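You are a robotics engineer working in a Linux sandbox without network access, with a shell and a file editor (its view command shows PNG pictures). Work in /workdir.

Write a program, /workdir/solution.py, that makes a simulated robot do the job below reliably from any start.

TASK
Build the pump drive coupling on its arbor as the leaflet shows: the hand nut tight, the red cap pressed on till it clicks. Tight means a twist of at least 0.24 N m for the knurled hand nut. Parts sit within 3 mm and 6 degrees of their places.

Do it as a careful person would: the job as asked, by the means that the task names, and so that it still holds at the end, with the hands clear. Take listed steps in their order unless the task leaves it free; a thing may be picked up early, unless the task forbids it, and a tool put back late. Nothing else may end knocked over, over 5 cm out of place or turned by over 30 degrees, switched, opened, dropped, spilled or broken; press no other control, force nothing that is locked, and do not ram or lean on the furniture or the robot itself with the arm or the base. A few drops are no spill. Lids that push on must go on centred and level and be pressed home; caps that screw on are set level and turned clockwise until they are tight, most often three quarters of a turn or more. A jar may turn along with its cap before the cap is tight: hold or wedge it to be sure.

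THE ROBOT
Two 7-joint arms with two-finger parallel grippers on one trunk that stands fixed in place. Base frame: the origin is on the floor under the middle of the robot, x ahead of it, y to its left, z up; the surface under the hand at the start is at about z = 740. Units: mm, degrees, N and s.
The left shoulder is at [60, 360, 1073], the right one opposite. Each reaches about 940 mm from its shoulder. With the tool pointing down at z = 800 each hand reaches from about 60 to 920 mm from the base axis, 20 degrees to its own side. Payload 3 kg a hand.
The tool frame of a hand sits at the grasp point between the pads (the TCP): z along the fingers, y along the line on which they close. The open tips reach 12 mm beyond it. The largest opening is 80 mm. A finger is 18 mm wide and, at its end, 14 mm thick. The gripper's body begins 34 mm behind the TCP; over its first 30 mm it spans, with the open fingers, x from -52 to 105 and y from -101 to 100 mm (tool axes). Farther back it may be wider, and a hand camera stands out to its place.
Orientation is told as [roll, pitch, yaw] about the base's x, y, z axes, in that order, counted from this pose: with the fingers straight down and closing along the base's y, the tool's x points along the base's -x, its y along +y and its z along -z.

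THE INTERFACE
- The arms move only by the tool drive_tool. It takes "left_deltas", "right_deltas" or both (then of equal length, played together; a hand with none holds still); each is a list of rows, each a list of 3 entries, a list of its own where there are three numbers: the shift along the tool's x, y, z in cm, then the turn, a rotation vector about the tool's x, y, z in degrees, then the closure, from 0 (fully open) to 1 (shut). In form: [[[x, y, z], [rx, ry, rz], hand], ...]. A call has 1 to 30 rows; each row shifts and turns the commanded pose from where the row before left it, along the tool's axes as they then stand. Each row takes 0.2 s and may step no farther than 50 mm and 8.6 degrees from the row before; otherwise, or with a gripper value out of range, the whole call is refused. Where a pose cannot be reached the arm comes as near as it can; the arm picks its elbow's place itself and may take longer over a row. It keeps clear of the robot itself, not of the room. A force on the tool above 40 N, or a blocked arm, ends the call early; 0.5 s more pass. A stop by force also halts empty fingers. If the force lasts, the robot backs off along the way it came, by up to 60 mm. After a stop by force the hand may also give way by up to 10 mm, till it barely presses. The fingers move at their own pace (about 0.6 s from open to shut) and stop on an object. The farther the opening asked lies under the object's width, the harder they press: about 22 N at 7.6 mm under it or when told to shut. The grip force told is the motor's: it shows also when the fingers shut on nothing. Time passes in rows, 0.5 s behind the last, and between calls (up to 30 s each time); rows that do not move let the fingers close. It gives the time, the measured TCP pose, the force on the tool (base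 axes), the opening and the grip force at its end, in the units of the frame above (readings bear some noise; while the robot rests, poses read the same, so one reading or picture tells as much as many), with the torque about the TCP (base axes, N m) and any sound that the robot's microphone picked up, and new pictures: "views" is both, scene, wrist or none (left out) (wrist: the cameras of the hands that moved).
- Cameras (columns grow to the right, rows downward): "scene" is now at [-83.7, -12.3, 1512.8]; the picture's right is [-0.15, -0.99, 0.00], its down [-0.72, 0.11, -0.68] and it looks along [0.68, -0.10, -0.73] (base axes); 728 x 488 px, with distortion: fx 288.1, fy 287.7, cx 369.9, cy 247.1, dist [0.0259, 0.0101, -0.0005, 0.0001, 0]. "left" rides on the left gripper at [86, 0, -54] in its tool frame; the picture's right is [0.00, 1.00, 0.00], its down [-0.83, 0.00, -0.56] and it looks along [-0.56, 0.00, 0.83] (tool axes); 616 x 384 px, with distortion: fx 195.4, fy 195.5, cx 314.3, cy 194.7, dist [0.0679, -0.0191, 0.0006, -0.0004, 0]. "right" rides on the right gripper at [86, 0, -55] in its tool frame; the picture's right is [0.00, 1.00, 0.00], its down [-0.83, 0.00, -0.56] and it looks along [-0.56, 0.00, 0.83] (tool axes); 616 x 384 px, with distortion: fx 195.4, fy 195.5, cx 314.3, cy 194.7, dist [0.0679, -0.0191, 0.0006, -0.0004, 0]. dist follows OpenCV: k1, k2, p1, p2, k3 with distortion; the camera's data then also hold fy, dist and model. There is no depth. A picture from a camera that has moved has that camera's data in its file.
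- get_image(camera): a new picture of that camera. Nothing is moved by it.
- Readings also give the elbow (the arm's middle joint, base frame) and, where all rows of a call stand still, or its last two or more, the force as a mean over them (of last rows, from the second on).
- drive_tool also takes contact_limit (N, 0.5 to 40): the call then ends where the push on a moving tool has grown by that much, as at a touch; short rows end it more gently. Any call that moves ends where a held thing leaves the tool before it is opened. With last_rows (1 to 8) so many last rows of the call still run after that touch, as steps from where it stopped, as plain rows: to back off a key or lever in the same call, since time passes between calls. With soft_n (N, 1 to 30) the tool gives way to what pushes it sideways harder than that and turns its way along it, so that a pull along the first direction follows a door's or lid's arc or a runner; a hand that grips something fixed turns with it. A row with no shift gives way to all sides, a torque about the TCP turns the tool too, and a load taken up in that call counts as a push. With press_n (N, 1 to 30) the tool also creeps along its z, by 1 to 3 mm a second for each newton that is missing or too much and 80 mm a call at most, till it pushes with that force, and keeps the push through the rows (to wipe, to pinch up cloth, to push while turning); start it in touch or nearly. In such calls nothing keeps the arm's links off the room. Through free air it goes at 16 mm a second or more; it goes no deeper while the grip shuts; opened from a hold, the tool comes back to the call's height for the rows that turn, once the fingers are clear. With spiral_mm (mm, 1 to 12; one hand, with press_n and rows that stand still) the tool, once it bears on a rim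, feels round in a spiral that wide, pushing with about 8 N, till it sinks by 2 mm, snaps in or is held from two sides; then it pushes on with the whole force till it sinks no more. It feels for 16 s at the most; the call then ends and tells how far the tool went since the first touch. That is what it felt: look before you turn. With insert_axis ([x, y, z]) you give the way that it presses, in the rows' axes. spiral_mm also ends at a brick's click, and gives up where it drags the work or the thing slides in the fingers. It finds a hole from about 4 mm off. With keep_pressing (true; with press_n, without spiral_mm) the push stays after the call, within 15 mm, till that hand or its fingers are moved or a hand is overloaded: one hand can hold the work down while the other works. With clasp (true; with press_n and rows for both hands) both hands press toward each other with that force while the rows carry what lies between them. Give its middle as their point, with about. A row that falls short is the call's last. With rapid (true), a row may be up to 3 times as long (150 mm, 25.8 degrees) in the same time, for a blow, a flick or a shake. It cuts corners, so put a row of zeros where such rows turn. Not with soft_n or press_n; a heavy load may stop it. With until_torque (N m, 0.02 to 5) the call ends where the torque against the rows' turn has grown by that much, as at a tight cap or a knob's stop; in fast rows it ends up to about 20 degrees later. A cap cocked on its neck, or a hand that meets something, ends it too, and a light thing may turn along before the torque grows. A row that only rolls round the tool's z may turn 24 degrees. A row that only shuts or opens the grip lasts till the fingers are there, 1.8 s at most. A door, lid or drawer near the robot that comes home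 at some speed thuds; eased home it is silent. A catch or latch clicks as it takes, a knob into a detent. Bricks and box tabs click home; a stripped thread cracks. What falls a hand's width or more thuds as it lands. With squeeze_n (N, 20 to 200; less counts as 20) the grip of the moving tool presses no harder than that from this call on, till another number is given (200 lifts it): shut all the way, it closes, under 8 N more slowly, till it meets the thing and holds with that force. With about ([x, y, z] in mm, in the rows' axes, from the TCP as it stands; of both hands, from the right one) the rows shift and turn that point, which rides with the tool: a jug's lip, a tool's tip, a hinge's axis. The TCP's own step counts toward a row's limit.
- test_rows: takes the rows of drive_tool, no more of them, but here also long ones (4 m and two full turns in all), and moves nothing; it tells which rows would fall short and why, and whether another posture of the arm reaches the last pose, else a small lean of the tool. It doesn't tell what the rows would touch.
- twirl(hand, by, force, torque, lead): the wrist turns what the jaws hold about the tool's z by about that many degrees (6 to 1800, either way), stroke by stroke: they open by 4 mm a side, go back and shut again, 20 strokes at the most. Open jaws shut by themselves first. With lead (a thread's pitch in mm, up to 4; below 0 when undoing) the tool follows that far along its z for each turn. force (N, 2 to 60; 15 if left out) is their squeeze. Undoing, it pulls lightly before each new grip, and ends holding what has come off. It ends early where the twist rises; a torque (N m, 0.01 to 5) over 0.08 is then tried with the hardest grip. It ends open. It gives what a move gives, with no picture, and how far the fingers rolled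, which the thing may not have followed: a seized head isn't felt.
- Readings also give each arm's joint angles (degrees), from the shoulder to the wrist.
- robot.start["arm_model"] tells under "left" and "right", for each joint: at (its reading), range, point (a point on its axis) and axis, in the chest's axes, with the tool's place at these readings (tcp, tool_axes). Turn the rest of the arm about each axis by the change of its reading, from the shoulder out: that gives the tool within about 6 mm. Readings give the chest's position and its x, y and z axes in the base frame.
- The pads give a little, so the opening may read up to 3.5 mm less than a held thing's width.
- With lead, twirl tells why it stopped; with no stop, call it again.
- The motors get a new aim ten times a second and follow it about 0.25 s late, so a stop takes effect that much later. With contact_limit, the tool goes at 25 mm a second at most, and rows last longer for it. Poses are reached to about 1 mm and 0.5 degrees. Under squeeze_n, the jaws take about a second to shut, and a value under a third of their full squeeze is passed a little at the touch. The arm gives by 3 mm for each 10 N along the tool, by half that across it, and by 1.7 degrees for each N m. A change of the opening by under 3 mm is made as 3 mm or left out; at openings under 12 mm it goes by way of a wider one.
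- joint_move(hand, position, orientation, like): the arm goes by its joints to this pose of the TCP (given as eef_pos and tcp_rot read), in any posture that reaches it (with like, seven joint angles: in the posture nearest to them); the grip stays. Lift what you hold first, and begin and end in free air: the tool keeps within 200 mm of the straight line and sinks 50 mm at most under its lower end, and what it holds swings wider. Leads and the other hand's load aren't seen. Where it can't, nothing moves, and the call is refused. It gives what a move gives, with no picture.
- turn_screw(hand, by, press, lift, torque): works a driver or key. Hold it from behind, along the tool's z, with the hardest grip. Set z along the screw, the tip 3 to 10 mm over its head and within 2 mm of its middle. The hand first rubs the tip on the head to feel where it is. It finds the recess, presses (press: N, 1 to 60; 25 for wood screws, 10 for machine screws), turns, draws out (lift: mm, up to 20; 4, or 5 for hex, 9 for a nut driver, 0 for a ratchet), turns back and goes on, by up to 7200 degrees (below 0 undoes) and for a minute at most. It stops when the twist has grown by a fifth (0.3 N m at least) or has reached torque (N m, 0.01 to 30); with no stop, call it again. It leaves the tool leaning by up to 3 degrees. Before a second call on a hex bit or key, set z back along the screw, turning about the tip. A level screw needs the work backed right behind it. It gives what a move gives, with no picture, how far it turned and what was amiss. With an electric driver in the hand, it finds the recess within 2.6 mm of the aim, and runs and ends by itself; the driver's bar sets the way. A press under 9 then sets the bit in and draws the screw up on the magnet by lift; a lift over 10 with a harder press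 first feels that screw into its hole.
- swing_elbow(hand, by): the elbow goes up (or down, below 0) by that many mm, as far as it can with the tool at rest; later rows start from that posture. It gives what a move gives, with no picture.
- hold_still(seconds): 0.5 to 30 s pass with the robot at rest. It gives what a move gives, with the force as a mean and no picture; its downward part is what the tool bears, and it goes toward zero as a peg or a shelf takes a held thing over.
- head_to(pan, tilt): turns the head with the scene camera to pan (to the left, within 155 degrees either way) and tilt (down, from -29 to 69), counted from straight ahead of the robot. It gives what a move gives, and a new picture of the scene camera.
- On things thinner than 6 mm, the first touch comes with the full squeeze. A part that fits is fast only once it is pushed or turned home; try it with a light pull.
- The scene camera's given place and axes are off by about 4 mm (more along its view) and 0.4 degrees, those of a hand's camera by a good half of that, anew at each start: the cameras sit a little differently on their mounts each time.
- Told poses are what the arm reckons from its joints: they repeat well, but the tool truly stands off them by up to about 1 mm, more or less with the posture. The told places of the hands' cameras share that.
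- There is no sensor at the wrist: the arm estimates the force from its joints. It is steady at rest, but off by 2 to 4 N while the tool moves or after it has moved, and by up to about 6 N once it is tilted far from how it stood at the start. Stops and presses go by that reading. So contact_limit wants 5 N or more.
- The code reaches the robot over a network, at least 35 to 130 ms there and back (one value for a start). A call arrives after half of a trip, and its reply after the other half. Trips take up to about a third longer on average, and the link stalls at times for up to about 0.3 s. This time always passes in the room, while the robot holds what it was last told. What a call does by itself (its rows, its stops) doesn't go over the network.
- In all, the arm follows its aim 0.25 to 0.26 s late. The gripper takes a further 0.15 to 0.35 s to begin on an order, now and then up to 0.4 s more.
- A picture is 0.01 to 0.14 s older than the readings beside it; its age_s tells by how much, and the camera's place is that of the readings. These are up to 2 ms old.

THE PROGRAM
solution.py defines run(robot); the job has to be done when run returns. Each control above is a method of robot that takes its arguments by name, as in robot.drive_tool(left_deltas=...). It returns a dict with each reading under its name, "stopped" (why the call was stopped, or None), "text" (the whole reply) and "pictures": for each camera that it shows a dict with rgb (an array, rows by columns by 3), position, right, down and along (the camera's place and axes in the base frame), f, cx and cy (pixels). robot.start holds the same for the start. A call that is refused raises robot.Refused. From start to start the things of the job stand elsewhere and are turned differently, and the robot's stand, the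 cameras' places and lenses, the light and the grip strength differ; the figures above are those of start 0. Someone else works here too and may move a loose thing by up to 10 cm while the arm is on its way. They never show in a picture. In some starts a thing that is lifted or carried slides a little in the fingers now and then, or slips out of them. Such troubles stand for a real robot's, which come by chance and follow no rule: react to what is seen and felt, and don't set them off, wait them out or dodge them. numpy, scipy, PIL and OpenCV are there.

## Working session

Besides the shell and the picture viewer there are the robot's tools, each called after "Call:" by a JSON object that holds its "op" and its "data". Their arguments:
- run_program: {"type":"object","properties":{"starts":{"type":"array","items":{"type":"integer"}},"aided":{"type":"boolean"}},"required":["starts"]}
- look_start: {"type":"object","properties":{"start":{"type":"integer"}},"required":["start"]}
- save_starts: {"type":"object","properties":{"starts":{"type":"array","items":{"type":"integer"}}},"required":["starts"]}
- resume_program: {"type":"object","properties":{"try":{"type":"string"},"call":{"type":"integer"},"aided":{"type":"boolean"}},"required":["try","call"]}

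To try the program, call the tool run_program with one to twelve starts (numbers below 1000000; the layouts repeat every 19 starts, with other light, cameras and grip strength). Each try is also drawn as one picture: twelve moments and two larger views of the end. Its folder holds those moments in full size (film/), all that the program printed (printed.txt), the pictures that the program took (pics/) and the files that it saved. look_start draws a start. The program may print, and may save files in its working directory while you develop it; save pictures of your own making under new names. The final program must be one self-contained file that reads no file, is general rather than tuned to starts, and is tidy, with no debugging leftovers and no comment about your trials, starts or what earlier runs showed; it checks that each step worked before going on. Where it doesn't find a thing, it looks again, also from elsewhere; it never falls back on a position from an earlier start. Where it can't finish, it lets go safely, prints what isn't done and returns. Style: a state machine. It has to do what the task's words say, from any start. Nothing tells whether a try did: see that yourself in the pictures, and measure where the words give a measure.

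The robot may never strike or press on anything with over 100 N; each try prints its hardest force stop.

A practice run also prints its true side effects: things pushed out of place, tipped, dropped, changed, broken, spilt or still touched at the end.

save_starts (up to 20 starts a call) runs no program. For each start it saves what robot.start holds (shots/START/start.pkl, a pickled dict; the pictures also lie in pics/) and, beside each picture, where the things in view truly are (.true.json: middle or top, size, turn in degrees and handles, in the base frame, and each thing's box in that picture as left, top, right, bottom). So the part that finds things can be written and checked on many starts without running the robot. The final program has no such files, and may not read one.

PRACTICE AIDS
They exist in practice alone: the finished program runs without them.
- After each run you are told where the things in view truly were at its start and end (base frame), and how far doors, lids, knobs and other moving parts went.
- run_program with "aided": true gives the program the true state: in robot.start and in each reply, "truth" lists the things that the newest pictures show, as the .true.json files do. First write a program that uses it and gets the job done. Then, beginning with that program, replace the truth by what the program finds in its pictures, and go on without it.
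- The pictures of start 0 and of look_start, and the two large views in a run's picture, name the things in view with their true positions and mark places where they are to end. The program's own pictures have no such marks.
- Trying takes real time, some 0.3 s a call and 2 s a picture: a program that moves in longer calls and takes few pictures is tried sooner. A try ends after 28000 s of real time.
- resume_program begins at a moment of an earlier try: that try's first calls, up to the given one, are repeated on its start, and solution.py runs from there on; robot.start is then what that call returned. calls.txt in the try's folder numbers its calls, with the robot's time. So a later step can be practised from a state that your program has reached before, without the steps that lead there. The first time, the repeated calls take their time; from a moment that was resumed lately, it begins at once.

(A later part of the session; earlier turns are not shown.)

Call:
{"op": "run_program", "data": {"starts": [229,230,231,232,233,234,235,236,237,238,239,240]}}

```text
start 229: the program ran to its end; ended at 830 s after 379 calls; force stops 0; side effects: none; picture: runs/069_start229/film.png
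truly, at the start (base frame, mm): drive pin middle [668.0, 287.0, 762.0], turned 124.0 degrees; coupling bush middle [602.0, -383.0, 757.0], turned 82.0 degrees; drive pin middle [727.0, 101.0, 762.0], turned 77.0 degrees; coupling bush middle [765.0, 42.0, 757.0], turned 19.0 degrees; drive pin middle [391.0, 250.0, 762.0], turned 34.0 degrees; coupling bush middle [596.0, -103.0, 757.0], turned 10.0 degrees; drive pin middle [797.0, 278.0, 762.0], turned -138.0 degrees; coupling bush middle [720.0, -79.0, 757.0], turned -109.0 degrees; square-bore drive hub middle [523.0, 192.0, 753.0], turned -150.0 degrees; spacer collar middle [514.0, -18.0, 745.0], turned -149.0 degrees; pump-side hub middle [713.0, -210.0, 756.0], turned 161.0 degrees; thrust washer middle [487.0, -248.0, 754.0], turned -95.0 degrees; knurled hand nut middle [494.0, -135.0, 748.0], turned -141.0 degrees; thread guard cap middle [626.0, 215.0, 747.0], turned -179.0 degrees; washer stand middle [487.0, -248.0, 746.0], turned -95.0 degrees; pin rack middle [725.0, 290.0, 750.0], turned -90.0 degrees
truly, at the end (base frame, mm): drive pin middle [660.0, 62.0, 788.0], turned 165.0 degrees; coupling bush middle [608.0, 61.0, 793.0], turned 161.0 degrees; drive pin middle [609.0, 9.0, 788.0], turned 108.0 degrees; coupling bush middle [660.0, 62.0, 793.0], turned 173.0 degrees; coupling bush middle [661.0, 9.0, 793.0], turned -89.0 degrees; drive pin middle [608.0, 61.0, 788.0], turned 74.0 degrees; coupling bush middle [610.0, 8.0, 793.0], turned -35.0 degrees; square-bore drive hub middle [635.0, 35.0, 777.0], turned -179.0 degrees; pump-side hub middle [635.0, 35.0, 816.0], turned -178.0 degrees; thrust washer middle [635.0, 35.0, 834.0], turned 11.0 degrees; knurled hand nut middle [635.0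, 35.0, 844.0], turned 171.0 degrees; thread guard cap middle [635.0, 35.0, 863.0], turned 164.0 degrees
The coupling is built.

start 230: the program ran to its end; ended at 1072 s after 472 calls; force stops 0; side effects: none; picture: runs/069_start230/film.png
truly, at the start (base frame, mm): drive pin middle [757.0, 47.0, 762.0], turned 89.0 degrees; coupling bush middle [680.0, -341.0, 757.0], turned -133.0 degrees; drive pin middle [756.0, 13.0, 762.0], turned -37.0 degrees; coupling bush middle [573.0, -290.0, 757.0], turned -111.0 degrees; drive pin middle [570.0, 137.0, 762.0], turned 133.0 degrees; coupling bush middle [789.0, -252.0, 757.0], turned 0.0 degrees; drive pin middle [788.0, 124.0, 762.0], turned -86.0 degrees; coupling bush middle [783.0, -379.0, 757.0], turned -70.0 degrees; square-bore drive hub middle [836.0, 267.0, 753.0], turned -60.0 degrees; spacer collar middle [590.0, 83.0, 745.0], turned -165.0 degrees; pump-side hub middle [428.0, -91.0, 756.0], turned -134.0 degrees; thrust washer middle [501.0, -370.0, 754.0], turned -60.0 degrees; knurled hand nut middle [658.0, -278.0, 748.0], turned 156.0 degrees; thread guard cap middle [454.0, 85.0, 747.0], turned 34.0 degrees; washer stand middle [501.0, -370.0, 746.0], turned -60.0 degrees; pin rack middle [725.0, 190.0, 750.0], turned -90.0 degrees
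truly, at the end (base frame, mm): coupling bush middle [661.0, -39.0, 793.0], turned -151.0 degrees; coupling bush middle [662.0, -91.0, 793.0], turned 150.0 degrees; coupling bush middle [609.0, -92.0, 793.0], turned 165.0 degrees; drive pin middle [609.0, -39.0, 788.0], turned -75.0 degrees; coupling bush middle [609.0, -39.0, 793.0], turned -52.0 degrees; square-bore drive hub middle [635.0, -65.0, 777.0], turned 90.0 degrees; pump-side hub middle [635.0, -65.0, 816.0], turned -89.0 degrees; thrust washer middle [635.0, -65.0, 834.0], turned 12.0 degrees; knurled hand nut middle [635.0, -65.0, 844.0], turned 121.0 degrees; thread guard cap middle [635.0, -65.0, 863.0], turned 20.0 degrees
The pin has slipped out of the fingers; looking for it.
The coupling is built.

start 231: the program ran to its end; ended at 850 s after 376 calls; force stops 0; side effects: none; picture: runs/069_start231/film.png
truly, at the start (base frame, mm): drive pin middle [632.0, 63.0, 762.0], turned -21.0 degrees; coupling bush middle [772.0, -164.0, 757.0], turned -131.0 degrees; drive pin middle [701.0, 61.0, 762.0], turned -102.0 degrees; coupling bush middle [708.0, -290.0, 757.0], turned 6.0 degrees; drive pin middle [574.0, 355.0, 762.0], turned 177.0 degrees; coupling bush middle [795.0, -344.0, 757.0], turned 18.0 degrees; drive pin middle [631.0, 101.0, 762.0], turned 66.0 degrees; coupling bush middle [791.0, -412.0, 757.0], turned -135.0 degrees; square-bore drive hub middle [524.0, 30.0, 753.0], turned 54.0 degrees; spacer collar middle [543.0, 244.0, 745.0], turned 135.0 degrees; pump-side hub middle [515.0, -211.0, 756.0], turned -157.0 degrees; thrust washer middle [702.0, -420.0, 754.0], turned -76.0 degrees; knurled hand nut middle [743.0, -227.0, 748.0], turned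 120.0 degrees; thread guard cap middle [665.0, 132.0, 747.0], turned -151.0 degrees; pin rack middle [775.0, 190.0, 750.0], turned -90.0 degrees
truly, at the end (base frame, mm): coupling bush middle [660.0, -91.0, 793.0], turned -66.0 degrees; drive pin middle [659.0, -39.0, 788.0], turned -132.0 degrees; coupling bush middle [712.0, -90.0, 793.0], turned -123.0 degrees; drive pin middle [711.0, -39.0, 788.0], turned -103.0 degrees; coupling bush middle [659.0, -39.0, 793.0], turned 32.0 degrees; drive pin middle [659.0, -91.0, 788.0], turned 45.0 degrees; coupling bush middle [711.0, -38.0, 793.0], turned 144.0 degrees; square-bore drive hub middle [685.0, -65.0, 777.0], turned 1.0 degrees; pump-side hub middle [685.0, -65.0, 816.0], turned -89.0 degrees; thrust washer middle [685.0, -65.0, 834.0], turned 16.0 degrees; knurled hand nut middle [685.0, -65.0, 844.0], turned 55.0 degrees; thread guard cap middle [685.0, -65.0, 863.0], turned -143.0 degrees
The coupling is built.

start 232: the program ran to its end; ended at 902 s after 403 calls; force stops 0; side effects: none; picture: runs/069_start232/film.png
truly, at the start (base frame, mm): drive pin middle [719.0, 180.0, 762.0], turned -37.0 degrees; coupling bush middle [572.0, -118.0, 757.0], turned -76.0 degrees; drive pin middle [750.0, 131.0, 762.0], turned 53.0 degrees; coupling bush middle [539.0, -266.0, 757.0], turned 163.0 degrees; drive pin middle [658.0, 387.0, 762.0], turned 76.0 degrees; coupling bush middle [757.0, 24.0, 757.0], turned 164.0 degrees; drive pin middle [504.0, 196.0, 762.0], turned 38.0 degrees; coupling bush middle [673.0, -108.0, 757.0], turned -180.0 degrees; square-bore drive hub middle [424.0, 341.0, 753.0], turned 13.0 degrees; spacer collar middle [664.0, 475.0, 745.0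], turned 152.0 degrees; pump-side hub middle [449.0, 70.0, 756.0], turned 163.0 degrees; thrust washer middle [649.0, -250.0, 754.0], turned -92.0 degrees; knurled hand nut middle [499.0, -75.0, 748.0], turned 156.0 degrees; thread guard cap middle [668.0, 344.0, 747.0], turned 13.0 degrees; washer stand middle [649.0, -250.0, 746.0], turned -92.0 degrees; coupling leaflet middle [912.0, 74.0, 873.0], turned -88.0 degrees
truly, at the end (base frame, mm): drive pin middle [609.0, 60.0, 788.0], turned -57.0 degrees; coupling bush middle [661.0, 59.0, 793.0], turned 13.0 degrees; drive pin middle [609.0, 112.0, 788.0], turned -137.0 degrees; coupling bush middle [609.0, 112.0, 793.0], turned -120.0 degrees; drive pin middle [662.0, 111.0, 788.0], turned 146.0 degrees; coupling bush middle [609.0, 60.0, 793.0], turned -167.0 degrees; coupling bush middle [662.0, 111.0, 793.0], turned 21.0 degrees; square-bore drive hub middle [635.0, 85.0, 777.0], turned -91.0 degrees; pump-side hub middle [635.0, 85.0, 816.0], turned 179.0 degrees; thrust washer middle [635.0, 86.0, 834.0], turned 12.0 degrees; knurled hand nut middle [635.0, 85.0, 844.0], turned 73.0 degrees; thread guard cap middle [635.0, 85.0, 863.0], turned -59.0 degrees
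The drive hub could not be taken where it was seen; looking again.
The coupling is built.

start 233: the program ran to its end; ended at 1031 s after 462 calls; force stops 0; side effects: none; picture: runs/069_start233/film.png
truly, at the start (base frame, mm): drive pin middle [678.0, 366.0, 762.0], turned -130.0 degrees; coupling bush middle [741.0, -247.0, 757.0], turned -156.0 degrees; drive pin middle [740.0, 118.0, 762.0], turned 80.0 degrees; coupling bush middle [783.0, -197.0, 757.0], turned -94.0 degrees; drive pin middle [745.0, -123.0, 762.0], turned 57.0 degrees; coupling bush middle [633.0, -435.0, 757.0], turned 70.0 degrees; drive pin middle [745.0, -41.0, 762.0], turned 15.0 degrees; coupling bush middle [737.0, -411.0, 757.0], turned -102.0 degrees; square-bore drive hub middle [577.0, 214.0, 753.0], turned 35.0 degrees; spacer collar middle [524.0, -41.0, 745.0], turned 164.0 degrees; pump-side hub middle [616.0, -213.0, 756.0], turned 163.0 degrees; thrust washer middle [582.0, -361.0, 754.0], turned -92.0 degrees; knurled hand nut middle [461.0, -113.0, 748.0], turned 132.0 degrees; thread guard cap middle [759.0, 56.0, 747.0], turned -173.0 degrees; washer stand middle [582.0, -361.0, 746.0], turned -92.0 degrees; coupling leaflet middle [912.0, -117.0, 873.0], turned -88.0 degrees
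truly, at the end (base frame, mm): drive pin middle [661.0, 11.0, 788.0], turned -58.0 degrees; coupling bush middle [609.0, 11.0, 793.0], turned -64.0 degrees; drive pin middle [609.0, -42.0, 788.0], turned 102.0 degrees; coupling bush middle [610.0, -42.0, 793.0], turned 104.0 degrees; coupling bush middle [662.0, -40.0, 793.0], turned 16.0 degrees; drive pin middle [609.0, 11.0, 788.0], turned 8.0 degrees; coupling bush middle [661.0, 12.0, 793.0], turned -119.0 degrees; square-bore drive hub middle [635.0, -15.0, 777.0], turned 1.0 degrees; pump-side hub middle [635.0, -15.0, 816.0], turned -179.0 degrees; thrust washer middle [635.0, -14.0, 834.0], turned 14.0 degrees; knurled hand nut middle [635.0, -15.0, 844.0], turned 65.0 degrees; thread guard cap middle [635.0, -15.0, 863.0], turned 122.0 degrees
The drive hub has slipped out of the fingers; looking for it.
The pin could not be taken where it was seen; looking again.
The coupling is built.

start 234: the program ran to its end; ended at 1341 s after 614 calls; force stops 0; side effects: none; picture: runs/069_start234/film.png
truly, at the start (base frame, mm): drive pin middle [650.0, 279.0, 762.0], turned -104.0 degrees; coupling bush middle [543.0, 19.0, 757.0], turned 41.0 degrees; drive pin middle [765.0, 6.0, 762.0], turned 105.0 degrees; coupling bush middle [531.0, -52.0, 757.0], turned -46.0 degrees; drive pin middle [822.0, 208.0, 762.0], turned -9.0 degrees; coupling bush middle [711.0, -275.0, 757.0], turned 63.0 degrees; drive pin middle [490.0, -62.0, 762.0], turned -140.0 degrees; coupling bush middle [804.0, -374.0, 757.0], turned 0.0 degrees; square-bore drive hub middle [614.0, 135.0, 753.0], turned -87.0 degrees; spacer collar middle [482.0, 1.0, 745.0], turned 98.0 degrees; pump-side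 hub middle [575.0, -215.0, 756.0], turned 72.0 degrees; thrust washer middle [545.0, -347.0, 754.0], turned -73.0 degrees; knurled hand nut middle [752.0, -196.0, 748.0], turned -91.0 degrees; thread guard cap middle [578.0, 232.0, 747.0], turned -81.0 degrees; pin rack middle [725.0, 190.0, 750.0], turned -90.0 degrees; washer stand middle [545.0, -347.0, 746.0], turned -73.0 degrees
truly, at the end (base frame, mm): coupling bush middle [661.0, -39.0, 793.0], turned -31.0 degrees; drive pin middle [609.0, -38.0, 788.0], turned 131.0 degrees; coupling bush middle [609.0, -38.0, 793.0], turned -65.0 degrees; drive pin middle [608.0, -90.0, 788.0], turned 51.0 degrees; coupling bush middle [661.0, -91.0, 793.0], turned -16.0 degrees; drive pin middle [661.0, -39.0, 788.0], turned -102.0 degrees; coupling bush middle [608.0, -90.0, 793.0], turned 124.0 degrees; square-bore drive hub middle [635.0, -65.0, 777.0], turned 89.0 degrees; pump-side hub middle [635.0, -65.0, 816.0], turned 88.0 degrees; thrust washer middle [635.0, -64.0, 834.0], turned -18.0 degrees; knurled hand nut middle [635.0, -65.0, 844.0], turned -47.0 degrees; thread guard cap middle [635.0, -65.0, 863.0], turned -94.0 degrees
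The pin has slipped out of the fingers; looking for it.
The bush has slipped out of the fingers; looking for it.
The bush has slipped out of the fingers; looking for it.
The nut has slipped out of the fingers; looking for it.
The coupling is built.

start 235: the program ran to its end; ended at 911 s after 405 calls; force stops 0; side effects: none; picture: runs/069_start235/film.png
truly, at the start (base frame, mm): drive pin middle [393.0, 161.0, 762.0], turned -109.0 degrees; coupling bush middle [789.0, 30.0, 757.0], turned -129.0 degrees; drive pin middle [589.0, 428.0, 762.0], turned 77.0 degrees; coupling bush middle [667.0, -320.0, 757.0], turned 83.0 degrees; drive pin middle [726.0, 101.0, 762.0], turned 99.0 degrees; coupling bush middle [681.0, -18.0, 757.0], turned -78.0 degrees; drive pin middle [776.0, 74.0, 762.0], turned -6.0 degrees; coupling bush middle [634.0, -107.0, 757.0], turned 52.0 degrees; square-bore drive hub middle [570.0, 298.0, 753.0], turned 83.0 degrees; spacer collar middle [459.0, 131.0, 745.0], turned 80.0 degrees; pump-side hub middle [525.0, -106.0, 756.0], turned -117.0 degrees; thrust washer middle [516.0, -246.0, 754.0], turned -100.0 degrees; knurled hand nut middle [641.0, -212.0, 748.0], turned -54.0 degrees; thread guard cap middle [773.0, 271.0, 747.0], turned -136.0 degrees; pin rack middle [725.0, 340.0, 750.0], turned -90.0 degrees; washer stand middle [516.0, -246.0, 746.0], turned -100.0 degrees
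truly, at the end (base frame, mm): drive pin middle [661.0, 111.0, 788.0], turned 0.0 degrees; coupling bush middle [661.0, 112.0, 793.0], turned 52.0 degrees; coupling bush middle [661.0, 59.0, 793.0], turned 2.0 degrees; drive pin middle [609.0, 58.0, 788.0], turned 101.0 degrees; coupling bush middle [609.0, 58.0, 793.0], turned -113.0 degrees; drive pin middle [609.0, 111.0, 788.0], turned -171.0 degrees; coupling bush middle [608.0, 111.0, 793.0], turned 84.0 degrees; square-bore drive hub middle [635.0, 85.0, 777.0], turned 0.0 degrees; pump-side hub middle [635.0, 85.0, 816.0], turned 1.0 degrees; thrust washer middle [635.0, 85.0, 834.0], turned 44.0 degrees; knurled hand nut middle [635.0, 85.0, 844.0], turned -97.0 degrees; thread guard cap middle [635.0, 85.0, 863.0], turned 164.0 degrees
The bush could not be taken where it was seen; looking again.
The coupling is built.

start 236: the program ran to its end; ended at 899 s after 398 calls; force stops 0; side effects: none; picture: runs/069_start236/film.png
truly, at the start (base frame, mm): drive pin middle [892.0, 210.0, 762.0], turned 112.0 degrees; coupling bush middle [781.0, -26.0, 757.0], turned -125.0 degrees; drive pin middle [674.0, 110.0, 762.0], turned -8.0 degrees; coupling bush middle [725.0, -18.0, 757.0], turned 39.0 degrees; drive pin middle [516.0, 276.0, 762.0], turned -106.0 degrees; coupling bush middle [494.0, -100.0, 757.0], turned 15.0 degrees; drive pin middle [628.0, 92.0, 762.0], turned -161.0 degrees; coupling bush middle [688.0, -462.0, 757.0], turned 98.0 degrees; square-bore drive hub middle [488.0, 144.0, 753.0], turned 108.0 degrees; spacer collar middle [539.0, -23.0, 745.0], turned 11.0 degrees; pump-side hub middle [694.0, -284.0, 756.0], turned 29.0 degrees; thrust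 washer middle [487.0, -377.0, 754.0], turned -53.0 degrees; knurled hand nut middle [512.0, -218.0, 748.0], turned -158.0 degrees; thread guard cap middle [592.0, 87.0, 747.0], turned 140.0 degrees; washer stand middle [487.0, -377.0, 746.0], turned -53.0 degrees; pin rack middle [725.0, 190.0, 750.0], turned -90.0 degrees
truly, at the end (base frame, mm): drive pin middle [608.0, -39.0, 788.0], turned 82.0 degrees; coupling bush middle [608.0, -39.0, 793.0], turned -140.0 degrees; coupling bush middle [610.0, -92.0, 793.0], turned 19.0 degrees; drive pin middle [610.0, -92.0, 788.0], turned 164.0 degrees; coupling bush middle [661.0, -38.0, 793.0], turned -4.0 degrees; drive pin middle [660.0, -38.0, 788.0], turned 69.0 degrees; coupling bush middle [662.0, -90.0, 793.0], turned 44.0 degrees; square-bore drive hub middle [635.0, -65.0, 777.0], turned 2.0 degrees; pump-side hub middle [635.0, -65.0, 816.0], turned 91.0 degrees; thrust washer middle [635.0, -65.0, 834.0], turned 11.0 degrees; knurled hand nut middle [635.0, -65.0, 844.0], turned 141.0 degrees; thread guard cap middle [635.0, -65.0, 863.0], turned 133.0 degrees
The drive hub could not be taken where it was seen; looking again.
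The coupling is built.

start 237: the program ran to its end; ended at 864 s after 379 calls; force stops 0; side effects: none; picture: runs/069_start237/film.png
truly, at the start (base frame, mm): drive pin middle [635.0, 257.0, 762.0], turned -137.0 degrees; coupling bush middle [770.0, -58.0, 757.0], turned -99.0 degrees; drive pin middle [645.0, 210.0, 762.0], turned -146.0 degrees; coupling bush middle [647.0, -369.0, 757.0], turned 47.0 degrees; drive pin middle [773.0, 111.0, 762.0], turned 70.0 degrees; coupling bush middle [857.0, -340.0, 757.0], turned 39.0 degrees; drive pin middle [730.0, 118.0, 762.0], turned 138.0 degrees; coupling bush middle [575.0, -291.0, 757.0], turned -18.0 degrees; square-bore drive hub middle [549.0, 430.0, 753.0], turned 69.0 degrees; spacer collar middle [488.0, 125.0, 745.0], turned -130.0 degrees; pump-side hub middle [465.0, -83.0, 756.0], turned -135.0 degrees; thrust washer middle [675.0, -261.0, 754.0], turned -116.0 degrees; knurled hand nut middle [824.0, -173.0, 748.0], turned -64.0 degrees; thread guard cap middle [807.0, 382.0, 747.0], turned 99.0 degrees; washer stand middle [675.0, -261.0, 746.0], turned -116.0 degrees
truly, at the end (base frame, mm): drive pin middle [661.0, 112.0, 788.0], turned -48.0 degrees; coupling bush middle [661.0, 112.0, 793.0], turned 101.0 degrees; coupling bush middle [608.0, 111.0, 793.0], turned 141.0 degrees; drive pin middle [609.0, 111.0, 788.0], turned -109.0 degrees; coupling bush middle [610.0, 59.0, 793.0], turned 98.0 degrees; drive pin middle [609.0, 59.0, 788.0], turned 127.0 degrees; coupling bush middle [662.0, 60.0, 793.0], turned -127.0 degrees; square-bore drive hub middle [635.0, 85.0, 777.0], turned 1.0 degrees; pump-side hub middle [635.0, 86.0, 816.0], turned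 -90.0 degrees; thrust washer middle [635.0, 86.0, 834.0], turned -23.0 degrees; knurled hand nut middle [635.0, 85.0, 844.0], turned -107.0 degrees; thread guard cap middle [635.0, 85.0, 863.0], turned 64.0 degrees
The coupling is built.

start 238: the program ran to its end; ended at 901 s after 393 calls; force stops 0; side effects: none; picture: runs/069_start238/film.png
truly, at the start (base frame, mm): drive pin middle [584.0, 212.0, 762.0], turned 166.0 degrees; coupling bush middle [544.0, -479.0, 757.0], turned -148.0 degrees; drive pin middle [460.0, 114.0, 762.0], turned 124.0 degrees; coupling bush middle [765.0, -174.0, 757.0], turned -26.0 degrees; drive pin middle [768.0, -44.0, 762.0], turned -138.0 degrees; coupling bush middle [760.0, -410.0, 757.0], turned 132.0 degrees; drive pin middle [608.0, 61.0, 762.0], turned 136.0 degrees; coupling bush middle [735.0, -467.0, 757.0], turned 122.0 degrees; square-bore drive hub middle [471.0, -72.0, 753.0], turned -95.0 degrees; spacer collar middle [538.0, 191.0, 745.0], turned -89.0 degrees; pump-side hub middle [678.0, -283.0, 756.0], turned -162.0 degrees; thrust washer middle [610.0, -447.0, 754.0], turned -91.0 degrees; knurled hand nut middle [565.0, -254.0, 748.0], turned 36.0 degrees; thread guard cap middle [498.0, 274.0, 747.0], turned -100.0 degrees; pin rack middle [725.0, 140.0, 750.0], turned -90.0 degrees; washer stand middle [610.0, -447.0, 746.0], turned -91.0 degrees
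truly, at the end (base frame, mm): drive pin middle [609.0, -88.0, 788.0], turned 16.0 degrees; coupling bush middle [662.0, -89.0, 793.0], turned -118.0 degrees; drive pin middle [661.0, -141.0, 788.0], turned 4.0 degrees; coupling bush middle [609.0, -141.0, 793.0], turned 149.0 degrees; coupling bush middle [609.0, -88.0, 793.0], turned 149.0 degrees; drive pin middle [662.0, -89.0, 788.0], turned 65.0 degrees; coupling bush middle [661.0, -141.0, 793.0], turned 42.0 degrees; square-bore drive hub middle [635.0, -115.0, 777.0], turned -91.0 degrees; pump-side hub middle [635.0, -115.0, 816.0], turned 180.0 degrees; thrust washer middle [635.0, -114.0, 834.0], turned 13.0 degrees; knurled hand nut middle [635.0, -115.0, 844.0], turned -4.0 degrees; thread guard cap middle [635.0, -115.0, 863.0], turned 168.0 degrees
The coupling is built.

start 239: the program ran to its end; ended at 914 s after 409 calls; force stops 0; side effects: none; picture: runs/069_start239/film.png
truly, at the start (base frame, mm): drive pin middle [704.0, -29.0, 762.0], turned 41.0 degrees; coupling bush middle [769.0, -357.0, 757.0], turned 140.0 degrees; drive pin middle [470.0, 168.0, 762.0], turned 115.0 degrees; coupling bush middle [488.0, -398.0, 757.0], turned -65.0 degrees; drive pin middle [479.0, 120.0, 762.0], turned 13.0 degrees; coupling bush middle [548.0, -100.0, 757.0], turned -122.0 degrees; drive pin middle [743.0, -39.0, 762.0], turned -3.0 degrees; coupling bush middle [634.0, -130.0, 757.0], turned -106.0 degrees; square-bore drive hub middle [612.0, 173.0, 753.0], turned -67.0 degrees; spacer collar middle [536.0, 298.0, 745.0], turned -18.0 degrees; pump-side hub middle [701.0, -240.0, 756.0], turned 91.0 degrees; thrust washer middle [600.0, -324.0, 754.0],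 turned -89.0 degrees; knurled hand nut middle [706.0, -382.0, 748.0], turned 7.0 degrees; thread guard cap middle [447.0, -50.0, 747.0], turned -125.0 degrees; pin rack middle [725.0, 240.0, 750.0], turned -90.0 degrees; washer stand middle [600.0, -324.0, 746.0], turned -89.0 degrees
truly, at the end (base frame, mm): drive pin middle [609.0, -41.0, 788.0], turned 99.0 degrees; coupling bush middle [609.0, -41.0, 793.0], turned -111.0 degrees; drive pin middle [661.0, 11.0, 788.0], turned -145.0 degrees; coupling bush middle [661.0, -41.0, 793.0], turned -136.0 degrees; coupling bush middle [661.0, 11.0, 793.0], turned -72.0 degrees; drive pin middle [609.0, 11.0, 788.0], turned -12.0 degrees; coupling bush middle [609.0, 11.0, 793.0], turned -88.0 degrees; square-bore drive hub middle [635.0, -15.0, 777.0], turned -90.0 degrees; pump-side hub middle [635.0, -15.0, 816.0], turned 90.0 degrees; thrust washer middle [636.0, -14.0, 834.0], turned -17.0 degrees; knurled hand nut middle [635.0, -15.0, 844.0], turned -26.0 degrees; thread guard cap middle [635.0, -15.0, 863.0], turned -128.0 degrees
The nut could not be taken where it was seen; looking again.
The coupling is built.

start 240: the program ran to its end; ended at 1044 s after 458 calls; force stops 0; side effects: none; picture: runs/069_start240/film.png
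truly, at the start (base frame, mm): drive pin middle [530.0, 139.0, 762.0], turned 31.0 degrees; coupling bush middle [769.0, 14.0, 757.0], turned -113.0 degrees; drive pin middle [663.0, 320.0, 762.0], turned 142.0 degrees; coupling bush middle [706.0, -284.0, 757.0], turned 126.0 degrees; drive pin middle [669.0, -103.0, 762.0], turned -137.0 degrees; coupling bush middle [883.0, -338.0, 757.0], turned -160.0 degrees; drive pin middle [770.0, 335.0, 762.0], turned -8.0 degrees; coupling bush middle [781.0, -288.0, 757.0], turned -108.0 degrees; square-bore drive hub middle [466.0, 15.0, 753.0], turned 65.0 degrees; spacer collar middle [840.0, 255.0, 745.0], turned 27.0 degrees; pump-side hub middle [602.0, -198.0, 756.0], turned 31.0 degrees; thrust washer middle [506.0, -327.0, 754.0], turned -68.0 degrees; knurled hand nut middle [735.0, -152.0, 748.0], turned -122.0 degrees; thread guard cap middle [647.0, 149.0, 747.0], turned 102.0 degrees; washer stand middle [506.0, -327.0, 746.0], turned -68.0 degrees; coupling leaflet middle [924.0, -68.0, 873.0], turned -89.0 degrees
truly, at the end (base frame, mm): drive pin middle [661.0, -42.0, 788.0], turned -100.0 degrees; coupling bush middle [609.0, -41.0, 793.0], turned -77.0 degrees; drive pin middle [661.0, 11.0, 788.0], turned -120.0 degrees; coupling bush middle [661.0, -41.0, 793.0], turned 65.0 degrees; drive pin middle [609.0, 11.0, 788.0], turned -107.0 degrees; coupling bush middle [609.0, 11.0, 793.0], turned 86.0 degrees; drive pin middle [609.0, -41.0, 788.0], turned 2.0 degrees; coupling bush middle [661.0, 11.0, 793.0], turned 161.0 degrees; square-bore drive hub middle [635.0, -15.0, 777.0], turned 89.0 degrees; pump-side hub middle [635.0, -15.0, 816.0], turned 90.0 degrees; thrust washer middle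 [635.0, -15.0, 834.0], turned 15.0 degrees; knurled hand nut middle [635.0, -15.0, 844.0], turned -104.0 degrees; thread guard cap middle [635.0, -15.0, 863.0], turned 52.0 degrees
The pump hub has slipped out of the fingers; looking for it.
The nut has slipped out of the fingers; looking for it.
The coupling is built.
```

View /workdir/runs/069_start230/film.png

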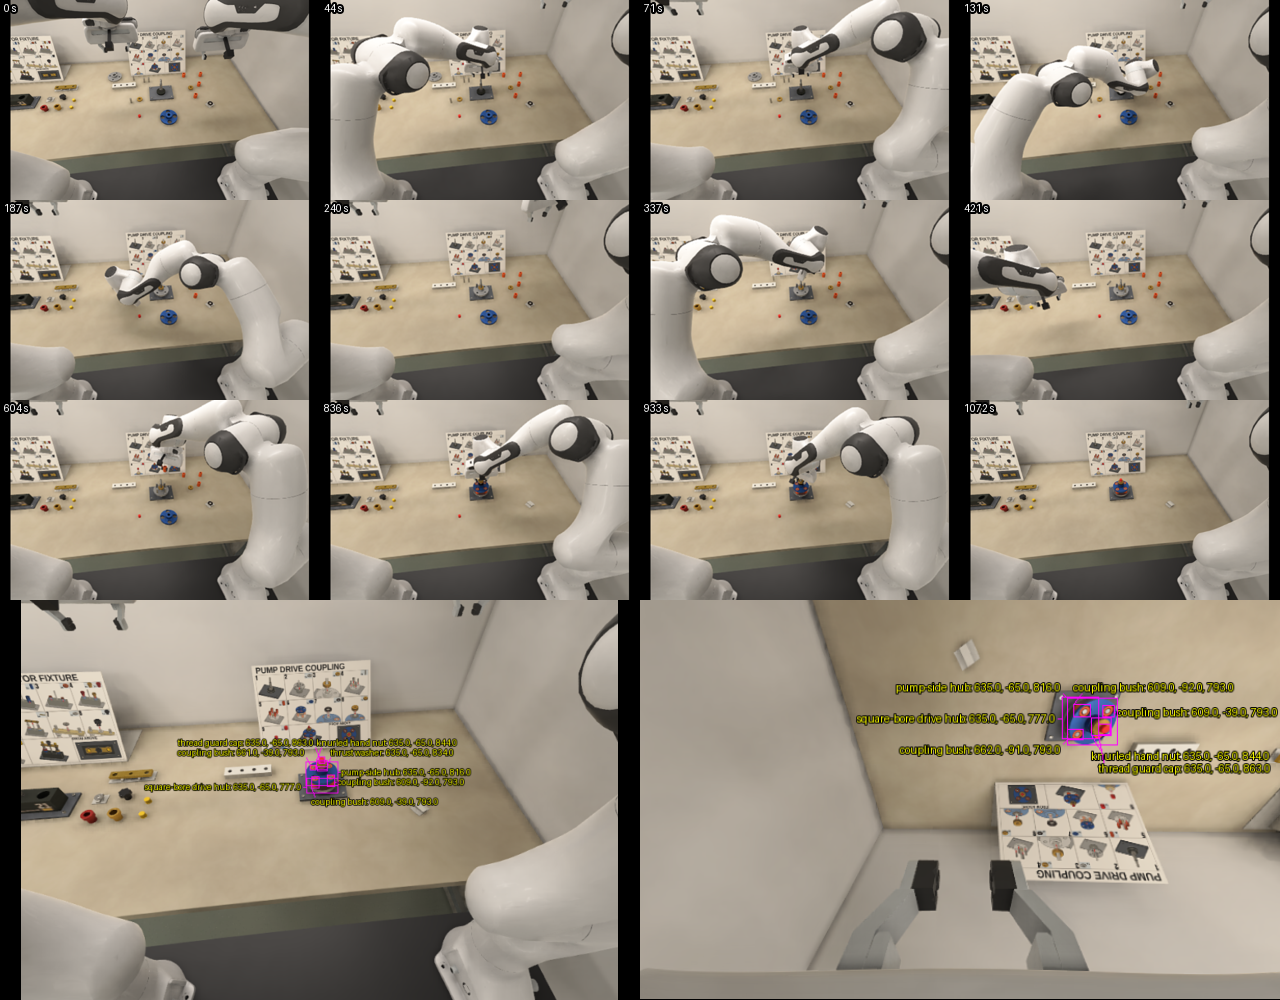

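View /tmp/endm.png

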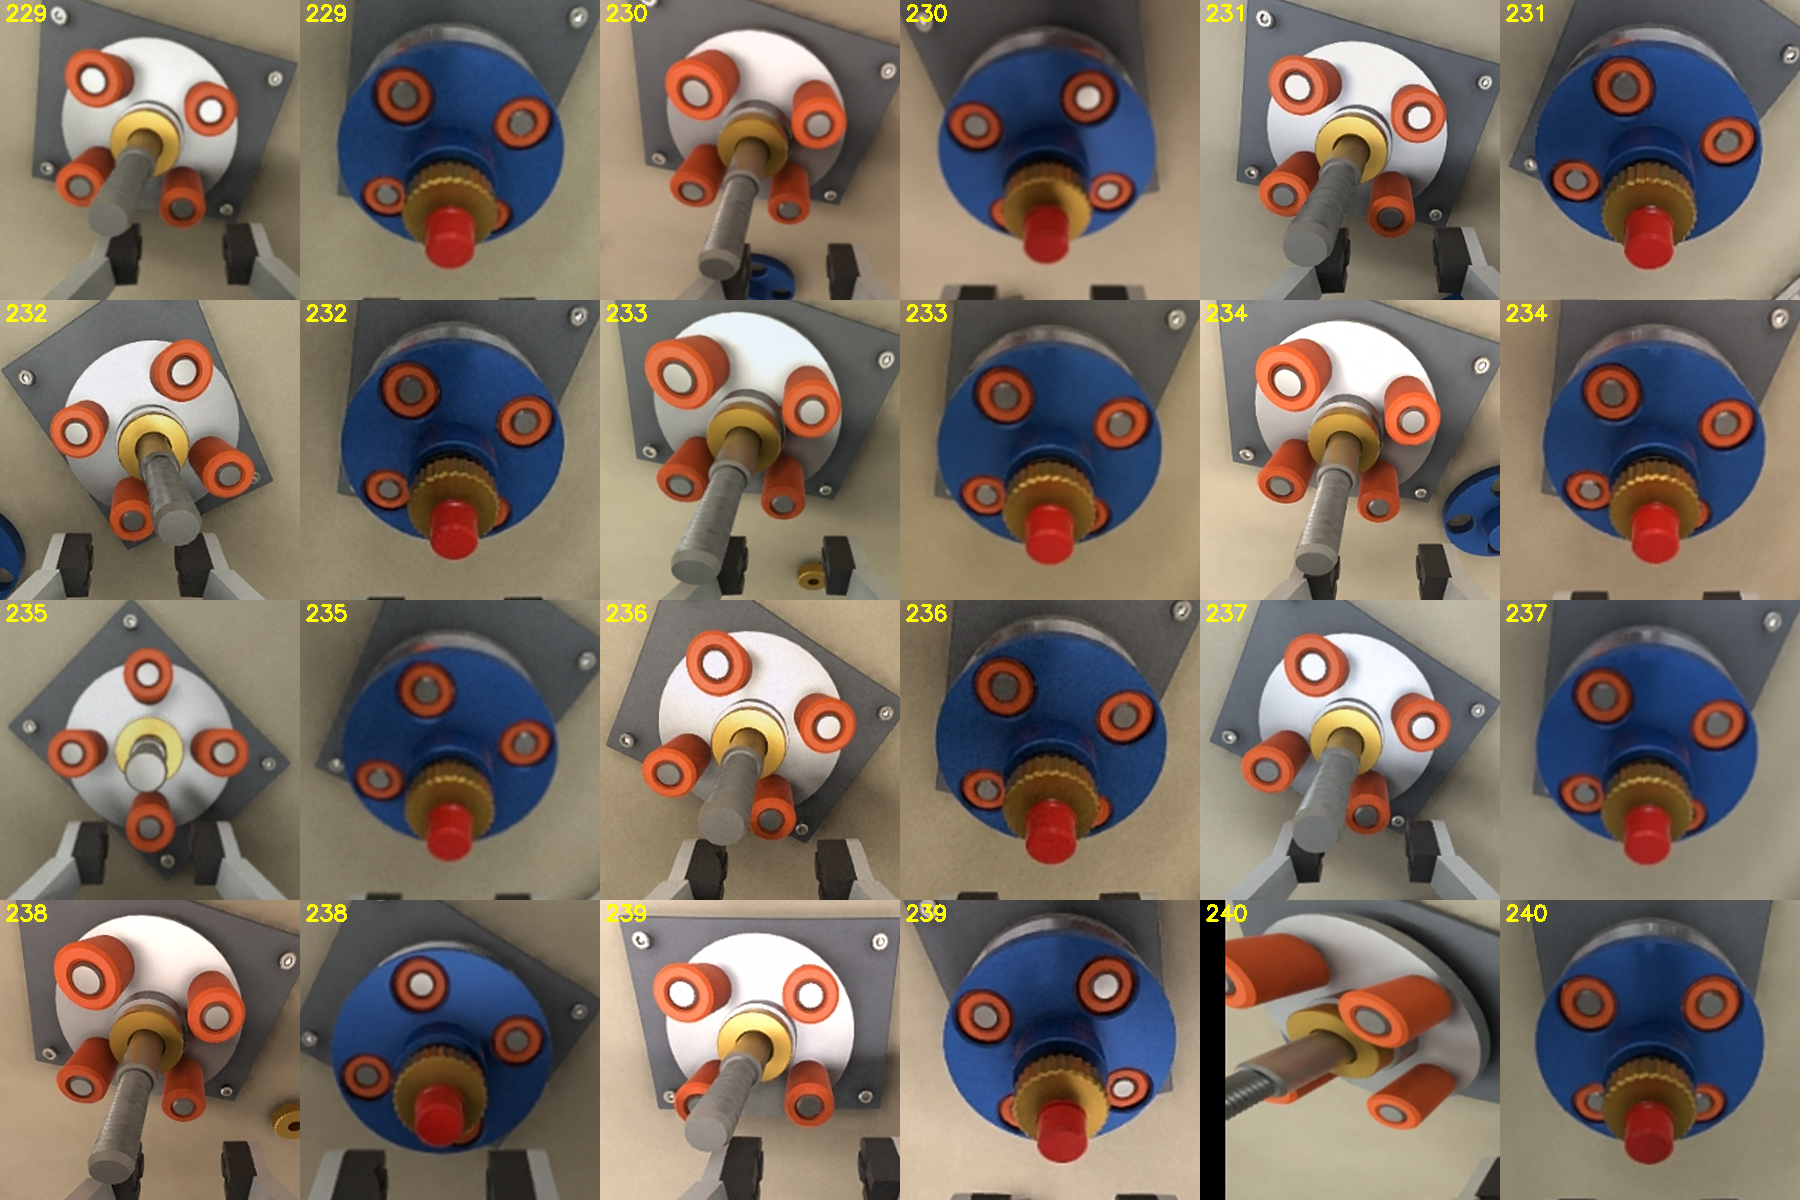

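```bash
cd /workdir && for s in 229 230 231 232 233 234 235 236 237 238 239 240; do echo "== $s"; grep -c "" runs/069_start$s/calls.txt; grep -i -E "click|crack|thud|torque" runs/069_start$s/calls.txt | cut -c1-150 | tail -4; done; tail -25 runs/069_start229/calls.txt | cut -c1-220; cmp solution.py runs/069_start229/solution.py && echo same
```

```text
== 229
379
== 230
472
== 231
376
== 232
403
== 233
462
== 234
614
== 235
405
== 236
398
== 237
379
== 238
393
== 239
409
== 240
458
355 789.5 s drive_tool
356 791.2 s drive_tool
357 791.3 s get_image
358 796.9 s drive_tool
359 796.9 s test_rows
360 800.3 s drive_tool
361 800.3 s get_image
362 802.8 s drive_tool
363 802.9 s get_image
364 805.1 s drive_tool
365 806.2 s drive_tool
366 807.2 s drive_tool
367 807.3 s test_rows
368 811.0 s drive_tool
369 813.5 s drive_tool
370 813.5 s get_image
371 815.0 s drive_tool
372 817.1 s drive_tool
373 818.9 s drive_tool
374 820.4 s drive_tool
375 822.0 s drive_tool
376 823.7 s drive_tool
377 825.5 s drive_tool
378 825.5 s get_image
379 830.2 s drive_tool
same
```

```bash
cd /workdir && grep -n -i -E "TIGHT|click|until_torque" solution.py; sed -n '/def tighten/,/def /p;' solution.py | head -90
```

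```text
1173:    """The grasps of a part that are in reach, each with its cost; fine adds those for tight and far corners."""
1270:    def tightness(grasp):
1278:        yield from cheapest_first(options, onward, tightness)
1323:        self.arbor, self.calibrated, self.clicked, self.squeeze = None, False, False, 0.0
1674:        self.put, self.clicked = None, False
1824:        self.clicked = "snap" in self.arm.sounds
1855:        if kind is CAP and not self.clicked and too_high < 8:
1875:        force = 20 + 7 * self.tries.count("make the cap click", 2)
1880:        self.clicked = "snap" in arm.sounds
1919:        return self.tighten
1921:    def tighten(self):
1923:        self.tries.count("tighten the nut", 6)
1932:        stands = (angle for angle in range(60, 120, 10) if self.stroke(angle, until_torque=NUT_TWIST) < angle - 8)
1933:        tight = len(list(itertools.islice(stands, 2))) == 2
1943:        if not tight and self.tries["tighten the nut"] < 4:
1944:            return self.tighten
1945:        if not tight:
    def tighten(self):
        """Turns the nut till the fingers slip on it; a weak grip adds brisk turns, which bite harder on the knurl."""
        self.tries.count("tighten the nut", 6)
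        self.stroke(150)
        for _ in range(int((FIRM_SQUEEZE - self.squeeze) / 3)):
            if self.stroke(144, brisk=True) < 130:
                break
        return self.check_nut

    def check_nut(self):
```

```bash
cd /workdir && sed -n '1,45p' solution.py; echo ...; tail -75 solution.py
```

```text
"""Builds the pump drive coupling on its arbor."""

import collections
import functools
import heapq
import itertools

import cv2
import numpy as np
from scipy.spatial.transform import Rotation


# ---------------------------------------------------------------- geometry

UP = np.array([0.0, 0.0, 1.0])
FINGERS_DOWN = np.diag([-1.0, 1.0, -1.0])


def turn(vector):
    """Rotation matrix of a rotation vector in degrees."""
    return Rotation.from_rotvec(np.asarray(vector, float), degrees=True).as_matrix()


def rotvec(matrix):
    return Rotation.from_matrix(matrix).as_rotvec(degrees=True)


def wrap(angle, period=360.0):
    return (angle + period / 2) % period - period / 2


def heading(vector):
    return float(np.degrees(np.arctan2(vector[1], vector[0])))


def flat(angle):
    """Level unit vector with this heading."""
    return np.array([np.cos(np.radians(angle)), np.sin(np.radians(angle)), 0.0])


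def norm(vector):
    return float(np.linalg.norm(vector))


def attitude(yaw, tilt=0.0):
...
        start = Aim(nut.pose.p + (NUT.tips[0] + finger_depth(0)) * UP, arm.easy_yaw(nut.pose.p) + angle / 2)
        arm.closure = 1 - (NUT.grip + 14) / 80
        if norm((arm.aim.p - start.p)[:2]) > 5 or abs(arm.aim.tilt) > 3:
            self.go(start.raised(40))
        arm.move(start.at_height(arm.aim.p[2]), start, rest=1)
        arm.open_to(0)
        self.squeeze = arm.squeeze
        if not self.holding():
            arm.open_to(NUT.grip + 14)
            raise Stuck("the nut does not sit on its thread")
        room = max(0.0, self.nut_gap())
        end = Aim(start.p - min(room, THREAD_PITCH * angle / 360) * UP, start.yaw - angle)
        if brisk:
            arm.flick(angle)
        else:
            arm.move(end, free=False, **options)
        angle = start.yaw - arm.aim.yaw
        pull = np.clip(0.06 * arm.force, -0.6, 0.6) * [1, 1, 0]
        nut.pose = nut.pose.shifted(pull - min(room, THREAD_PITCH * angle / 360) * UP)
        arm.open_to(NUT.grip + 14)
        return angle

    def screw(self):
        """Runs the nut down its thread."""
        while self.nut_gap() > 0.1:
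            self.stroke(220)
        return self.tighten

    def tighten(self):
        """Turns the nut till the fingers slip on it; a weak grip adds brisk turns, which bite harder on the knurl."""
        self.tries.count("tighten the nut", 6)
        self.stroke(150)
        for _ in range(int((FIRM_SQUEEZE - self.squeeze) / 3)):
            if self.stroke(144, brisk=True) < 130:
                break
        return self.check_nut

    def check_nut(self):
        """Checks that the nut twice stands against the asked twist, and sees that it is down."""
        stands = (angle for angle in range(60, 120, 10) if self.stroke(angle, until_torque=NUT_TWIST) < angle - 8)
        tight = len(list(itertools.islice(stands, 2))) == 2
        self.glide(self.arm.aim.raised(40), step=10)
        fit = self.seated(self.place().raised(NUT_HOME - NUT.seat))
        if fit.pose.p[2] - self.arbor.pose.p[2] > NUT.seat - 2:
            self.nut = None
            self.loose.append(Thing(NUT, fit.pose, studied=True, suspect=True))
            return self.choose
        if fit.pose.p[2] - self.arbor.pose.p[2] > NUT_HOME + 2.5:
            self.nut.pose = fit.pose
            return self.screw
        if not tight and self.tries["tighten the nut"] < 4:
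            return self.tighten
        if not tight:
            self.unconfirmed.append("the nut is down, but the fingers slip on it below the asked twist")
        return self.next_after(self.nut)

    # ---- the end

    def finish(self):
        self.park()
        print(f"Not done: {'; '.join(self.unconfirmed)}." if self.unconfirmed else "The coupling is built.")

    def give_up(self, reason):
        try:
            if self.held and self.holding():
                self.set_down()
            self.park()
        except (Interrupted, self.robot.Refused):
            print("The hand could not be taken clear.")
        if self.kind:
            print(f"Not done: {', '.join(kind.name for kind in ORDER[len(self.stack):])} ({reason}).")


def run(robot):
    Job(robot).run()
```

```bash
cd /workdir && grep -n "NUT_TWIST *=\|NUT_TWIST," solution.py | head -3; sed -n '1845,1885p' solution.py; cat runs/069_start2{29,3?,40}/printed.txt | sort | uniq -c; grep -l slipped runs/069_start*/printed.txt; grep -l "could not be taken" runs/069_start*/printed.txt; md5sum solution.py runs/069_start240/solution.py
```

```text
1285:NUT_TWIST = 0.26
    def inspect(self):
        """Checks that the part sits where it belongs; one that sits too high or upside down is taken again."""
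        kind, fit = self.kind, self.seated(self.place())
        if kind is NUT and fit.support < PLAIN:
            overturned = self.seated(NUT.reversed(self.place().raised(NUT_HOME - NUT.seat)))
            fit = max(fit, overturned, key=lambda fit: fit.support)
        if fit.support < (0.57 if kind is PIN else 0.42):
            self.fallen[kind] = fit.pose.p
            return self.survey
        too_high = fit.pose.p[2] - self.place().p[2]
        if kind is CAP and not self.clicked and too_high < 8:
            return self.push_cap
        if too_high > 3.5 or lean_of(fit.pose):
            self.loose.append(Thing(kind, fit.pose, studied=True))
            return self.choose
        part = Thing(kind, fit.pose.raised(-too_high), margin=1)
        if kind is NUT:
            self.nut = part
            return self.screw
        return self.next_after(part)

    def next_after(self, part):
        """Takes a part as done, and gives the state that begins with the next one."""
        self.stack.append(part)
        self.nut, self.tries, self.seeking = None, Tries(), Tries()
        return self.choose

    def push_cap(self):
        """Presses the cap on with the tips of the shut fingers."""
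        arm, top = self.arm, self.place().p + CAP.height * UP
        force = 20 + 7 * self.tries.count("make the cap click", 2)
        arm.closure = 1.0
        self.go(Aim(top + 28 * UP, arm.easy_yaw(top)))
        arm.move(arm.aim.raised(-18), step=2.5, free=False, contact_limit=6)
        arm.press(force)
        self.clicked = "snap" in arm.sounds
        arm.move(arm.aim.raised(40), step=10, rest=2)
        arm.open_to(40)
        return self.inspect

    # ---- states: the nut
      1 The bush could not be taken where it was seen; looking again.
      2 The bush has slipped out of the fingers; looking for it.
     12 The coupling is built.
      2 The drive hub could not be taken where it was seen; looking again.
      1 The drive hub has slipped out of the fingers; looking for it.
      1 The nut could not be taken where it was seen; looking again.
      2 The nut has slipped out of the fingers; looking for it.
      1 The pin could not be taken where it was seen; looking again.
      2 The pin has slipped out of the fingers; looking for it.
      1 The pump hub has slipped out of the fingers; looking for it.
runs/069_start230/printed.txt
runs/069_start233/printed.txt
runs/069_start234/printed.txt
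runs/069_start240/printed.txt
runs/069_start232/printed.txt
runs/069_start233/printed.txt
runs/069_start235/printed.txt
runs/069_start236/printed.txt
runs/069_start239/printed.txt
ae1d6c9d1a9744a5d3efbf616bb81772  solution.py
ae1d6c9d1a9744a5d3efbf616bb81772  runs/069_start240/solution.py
```

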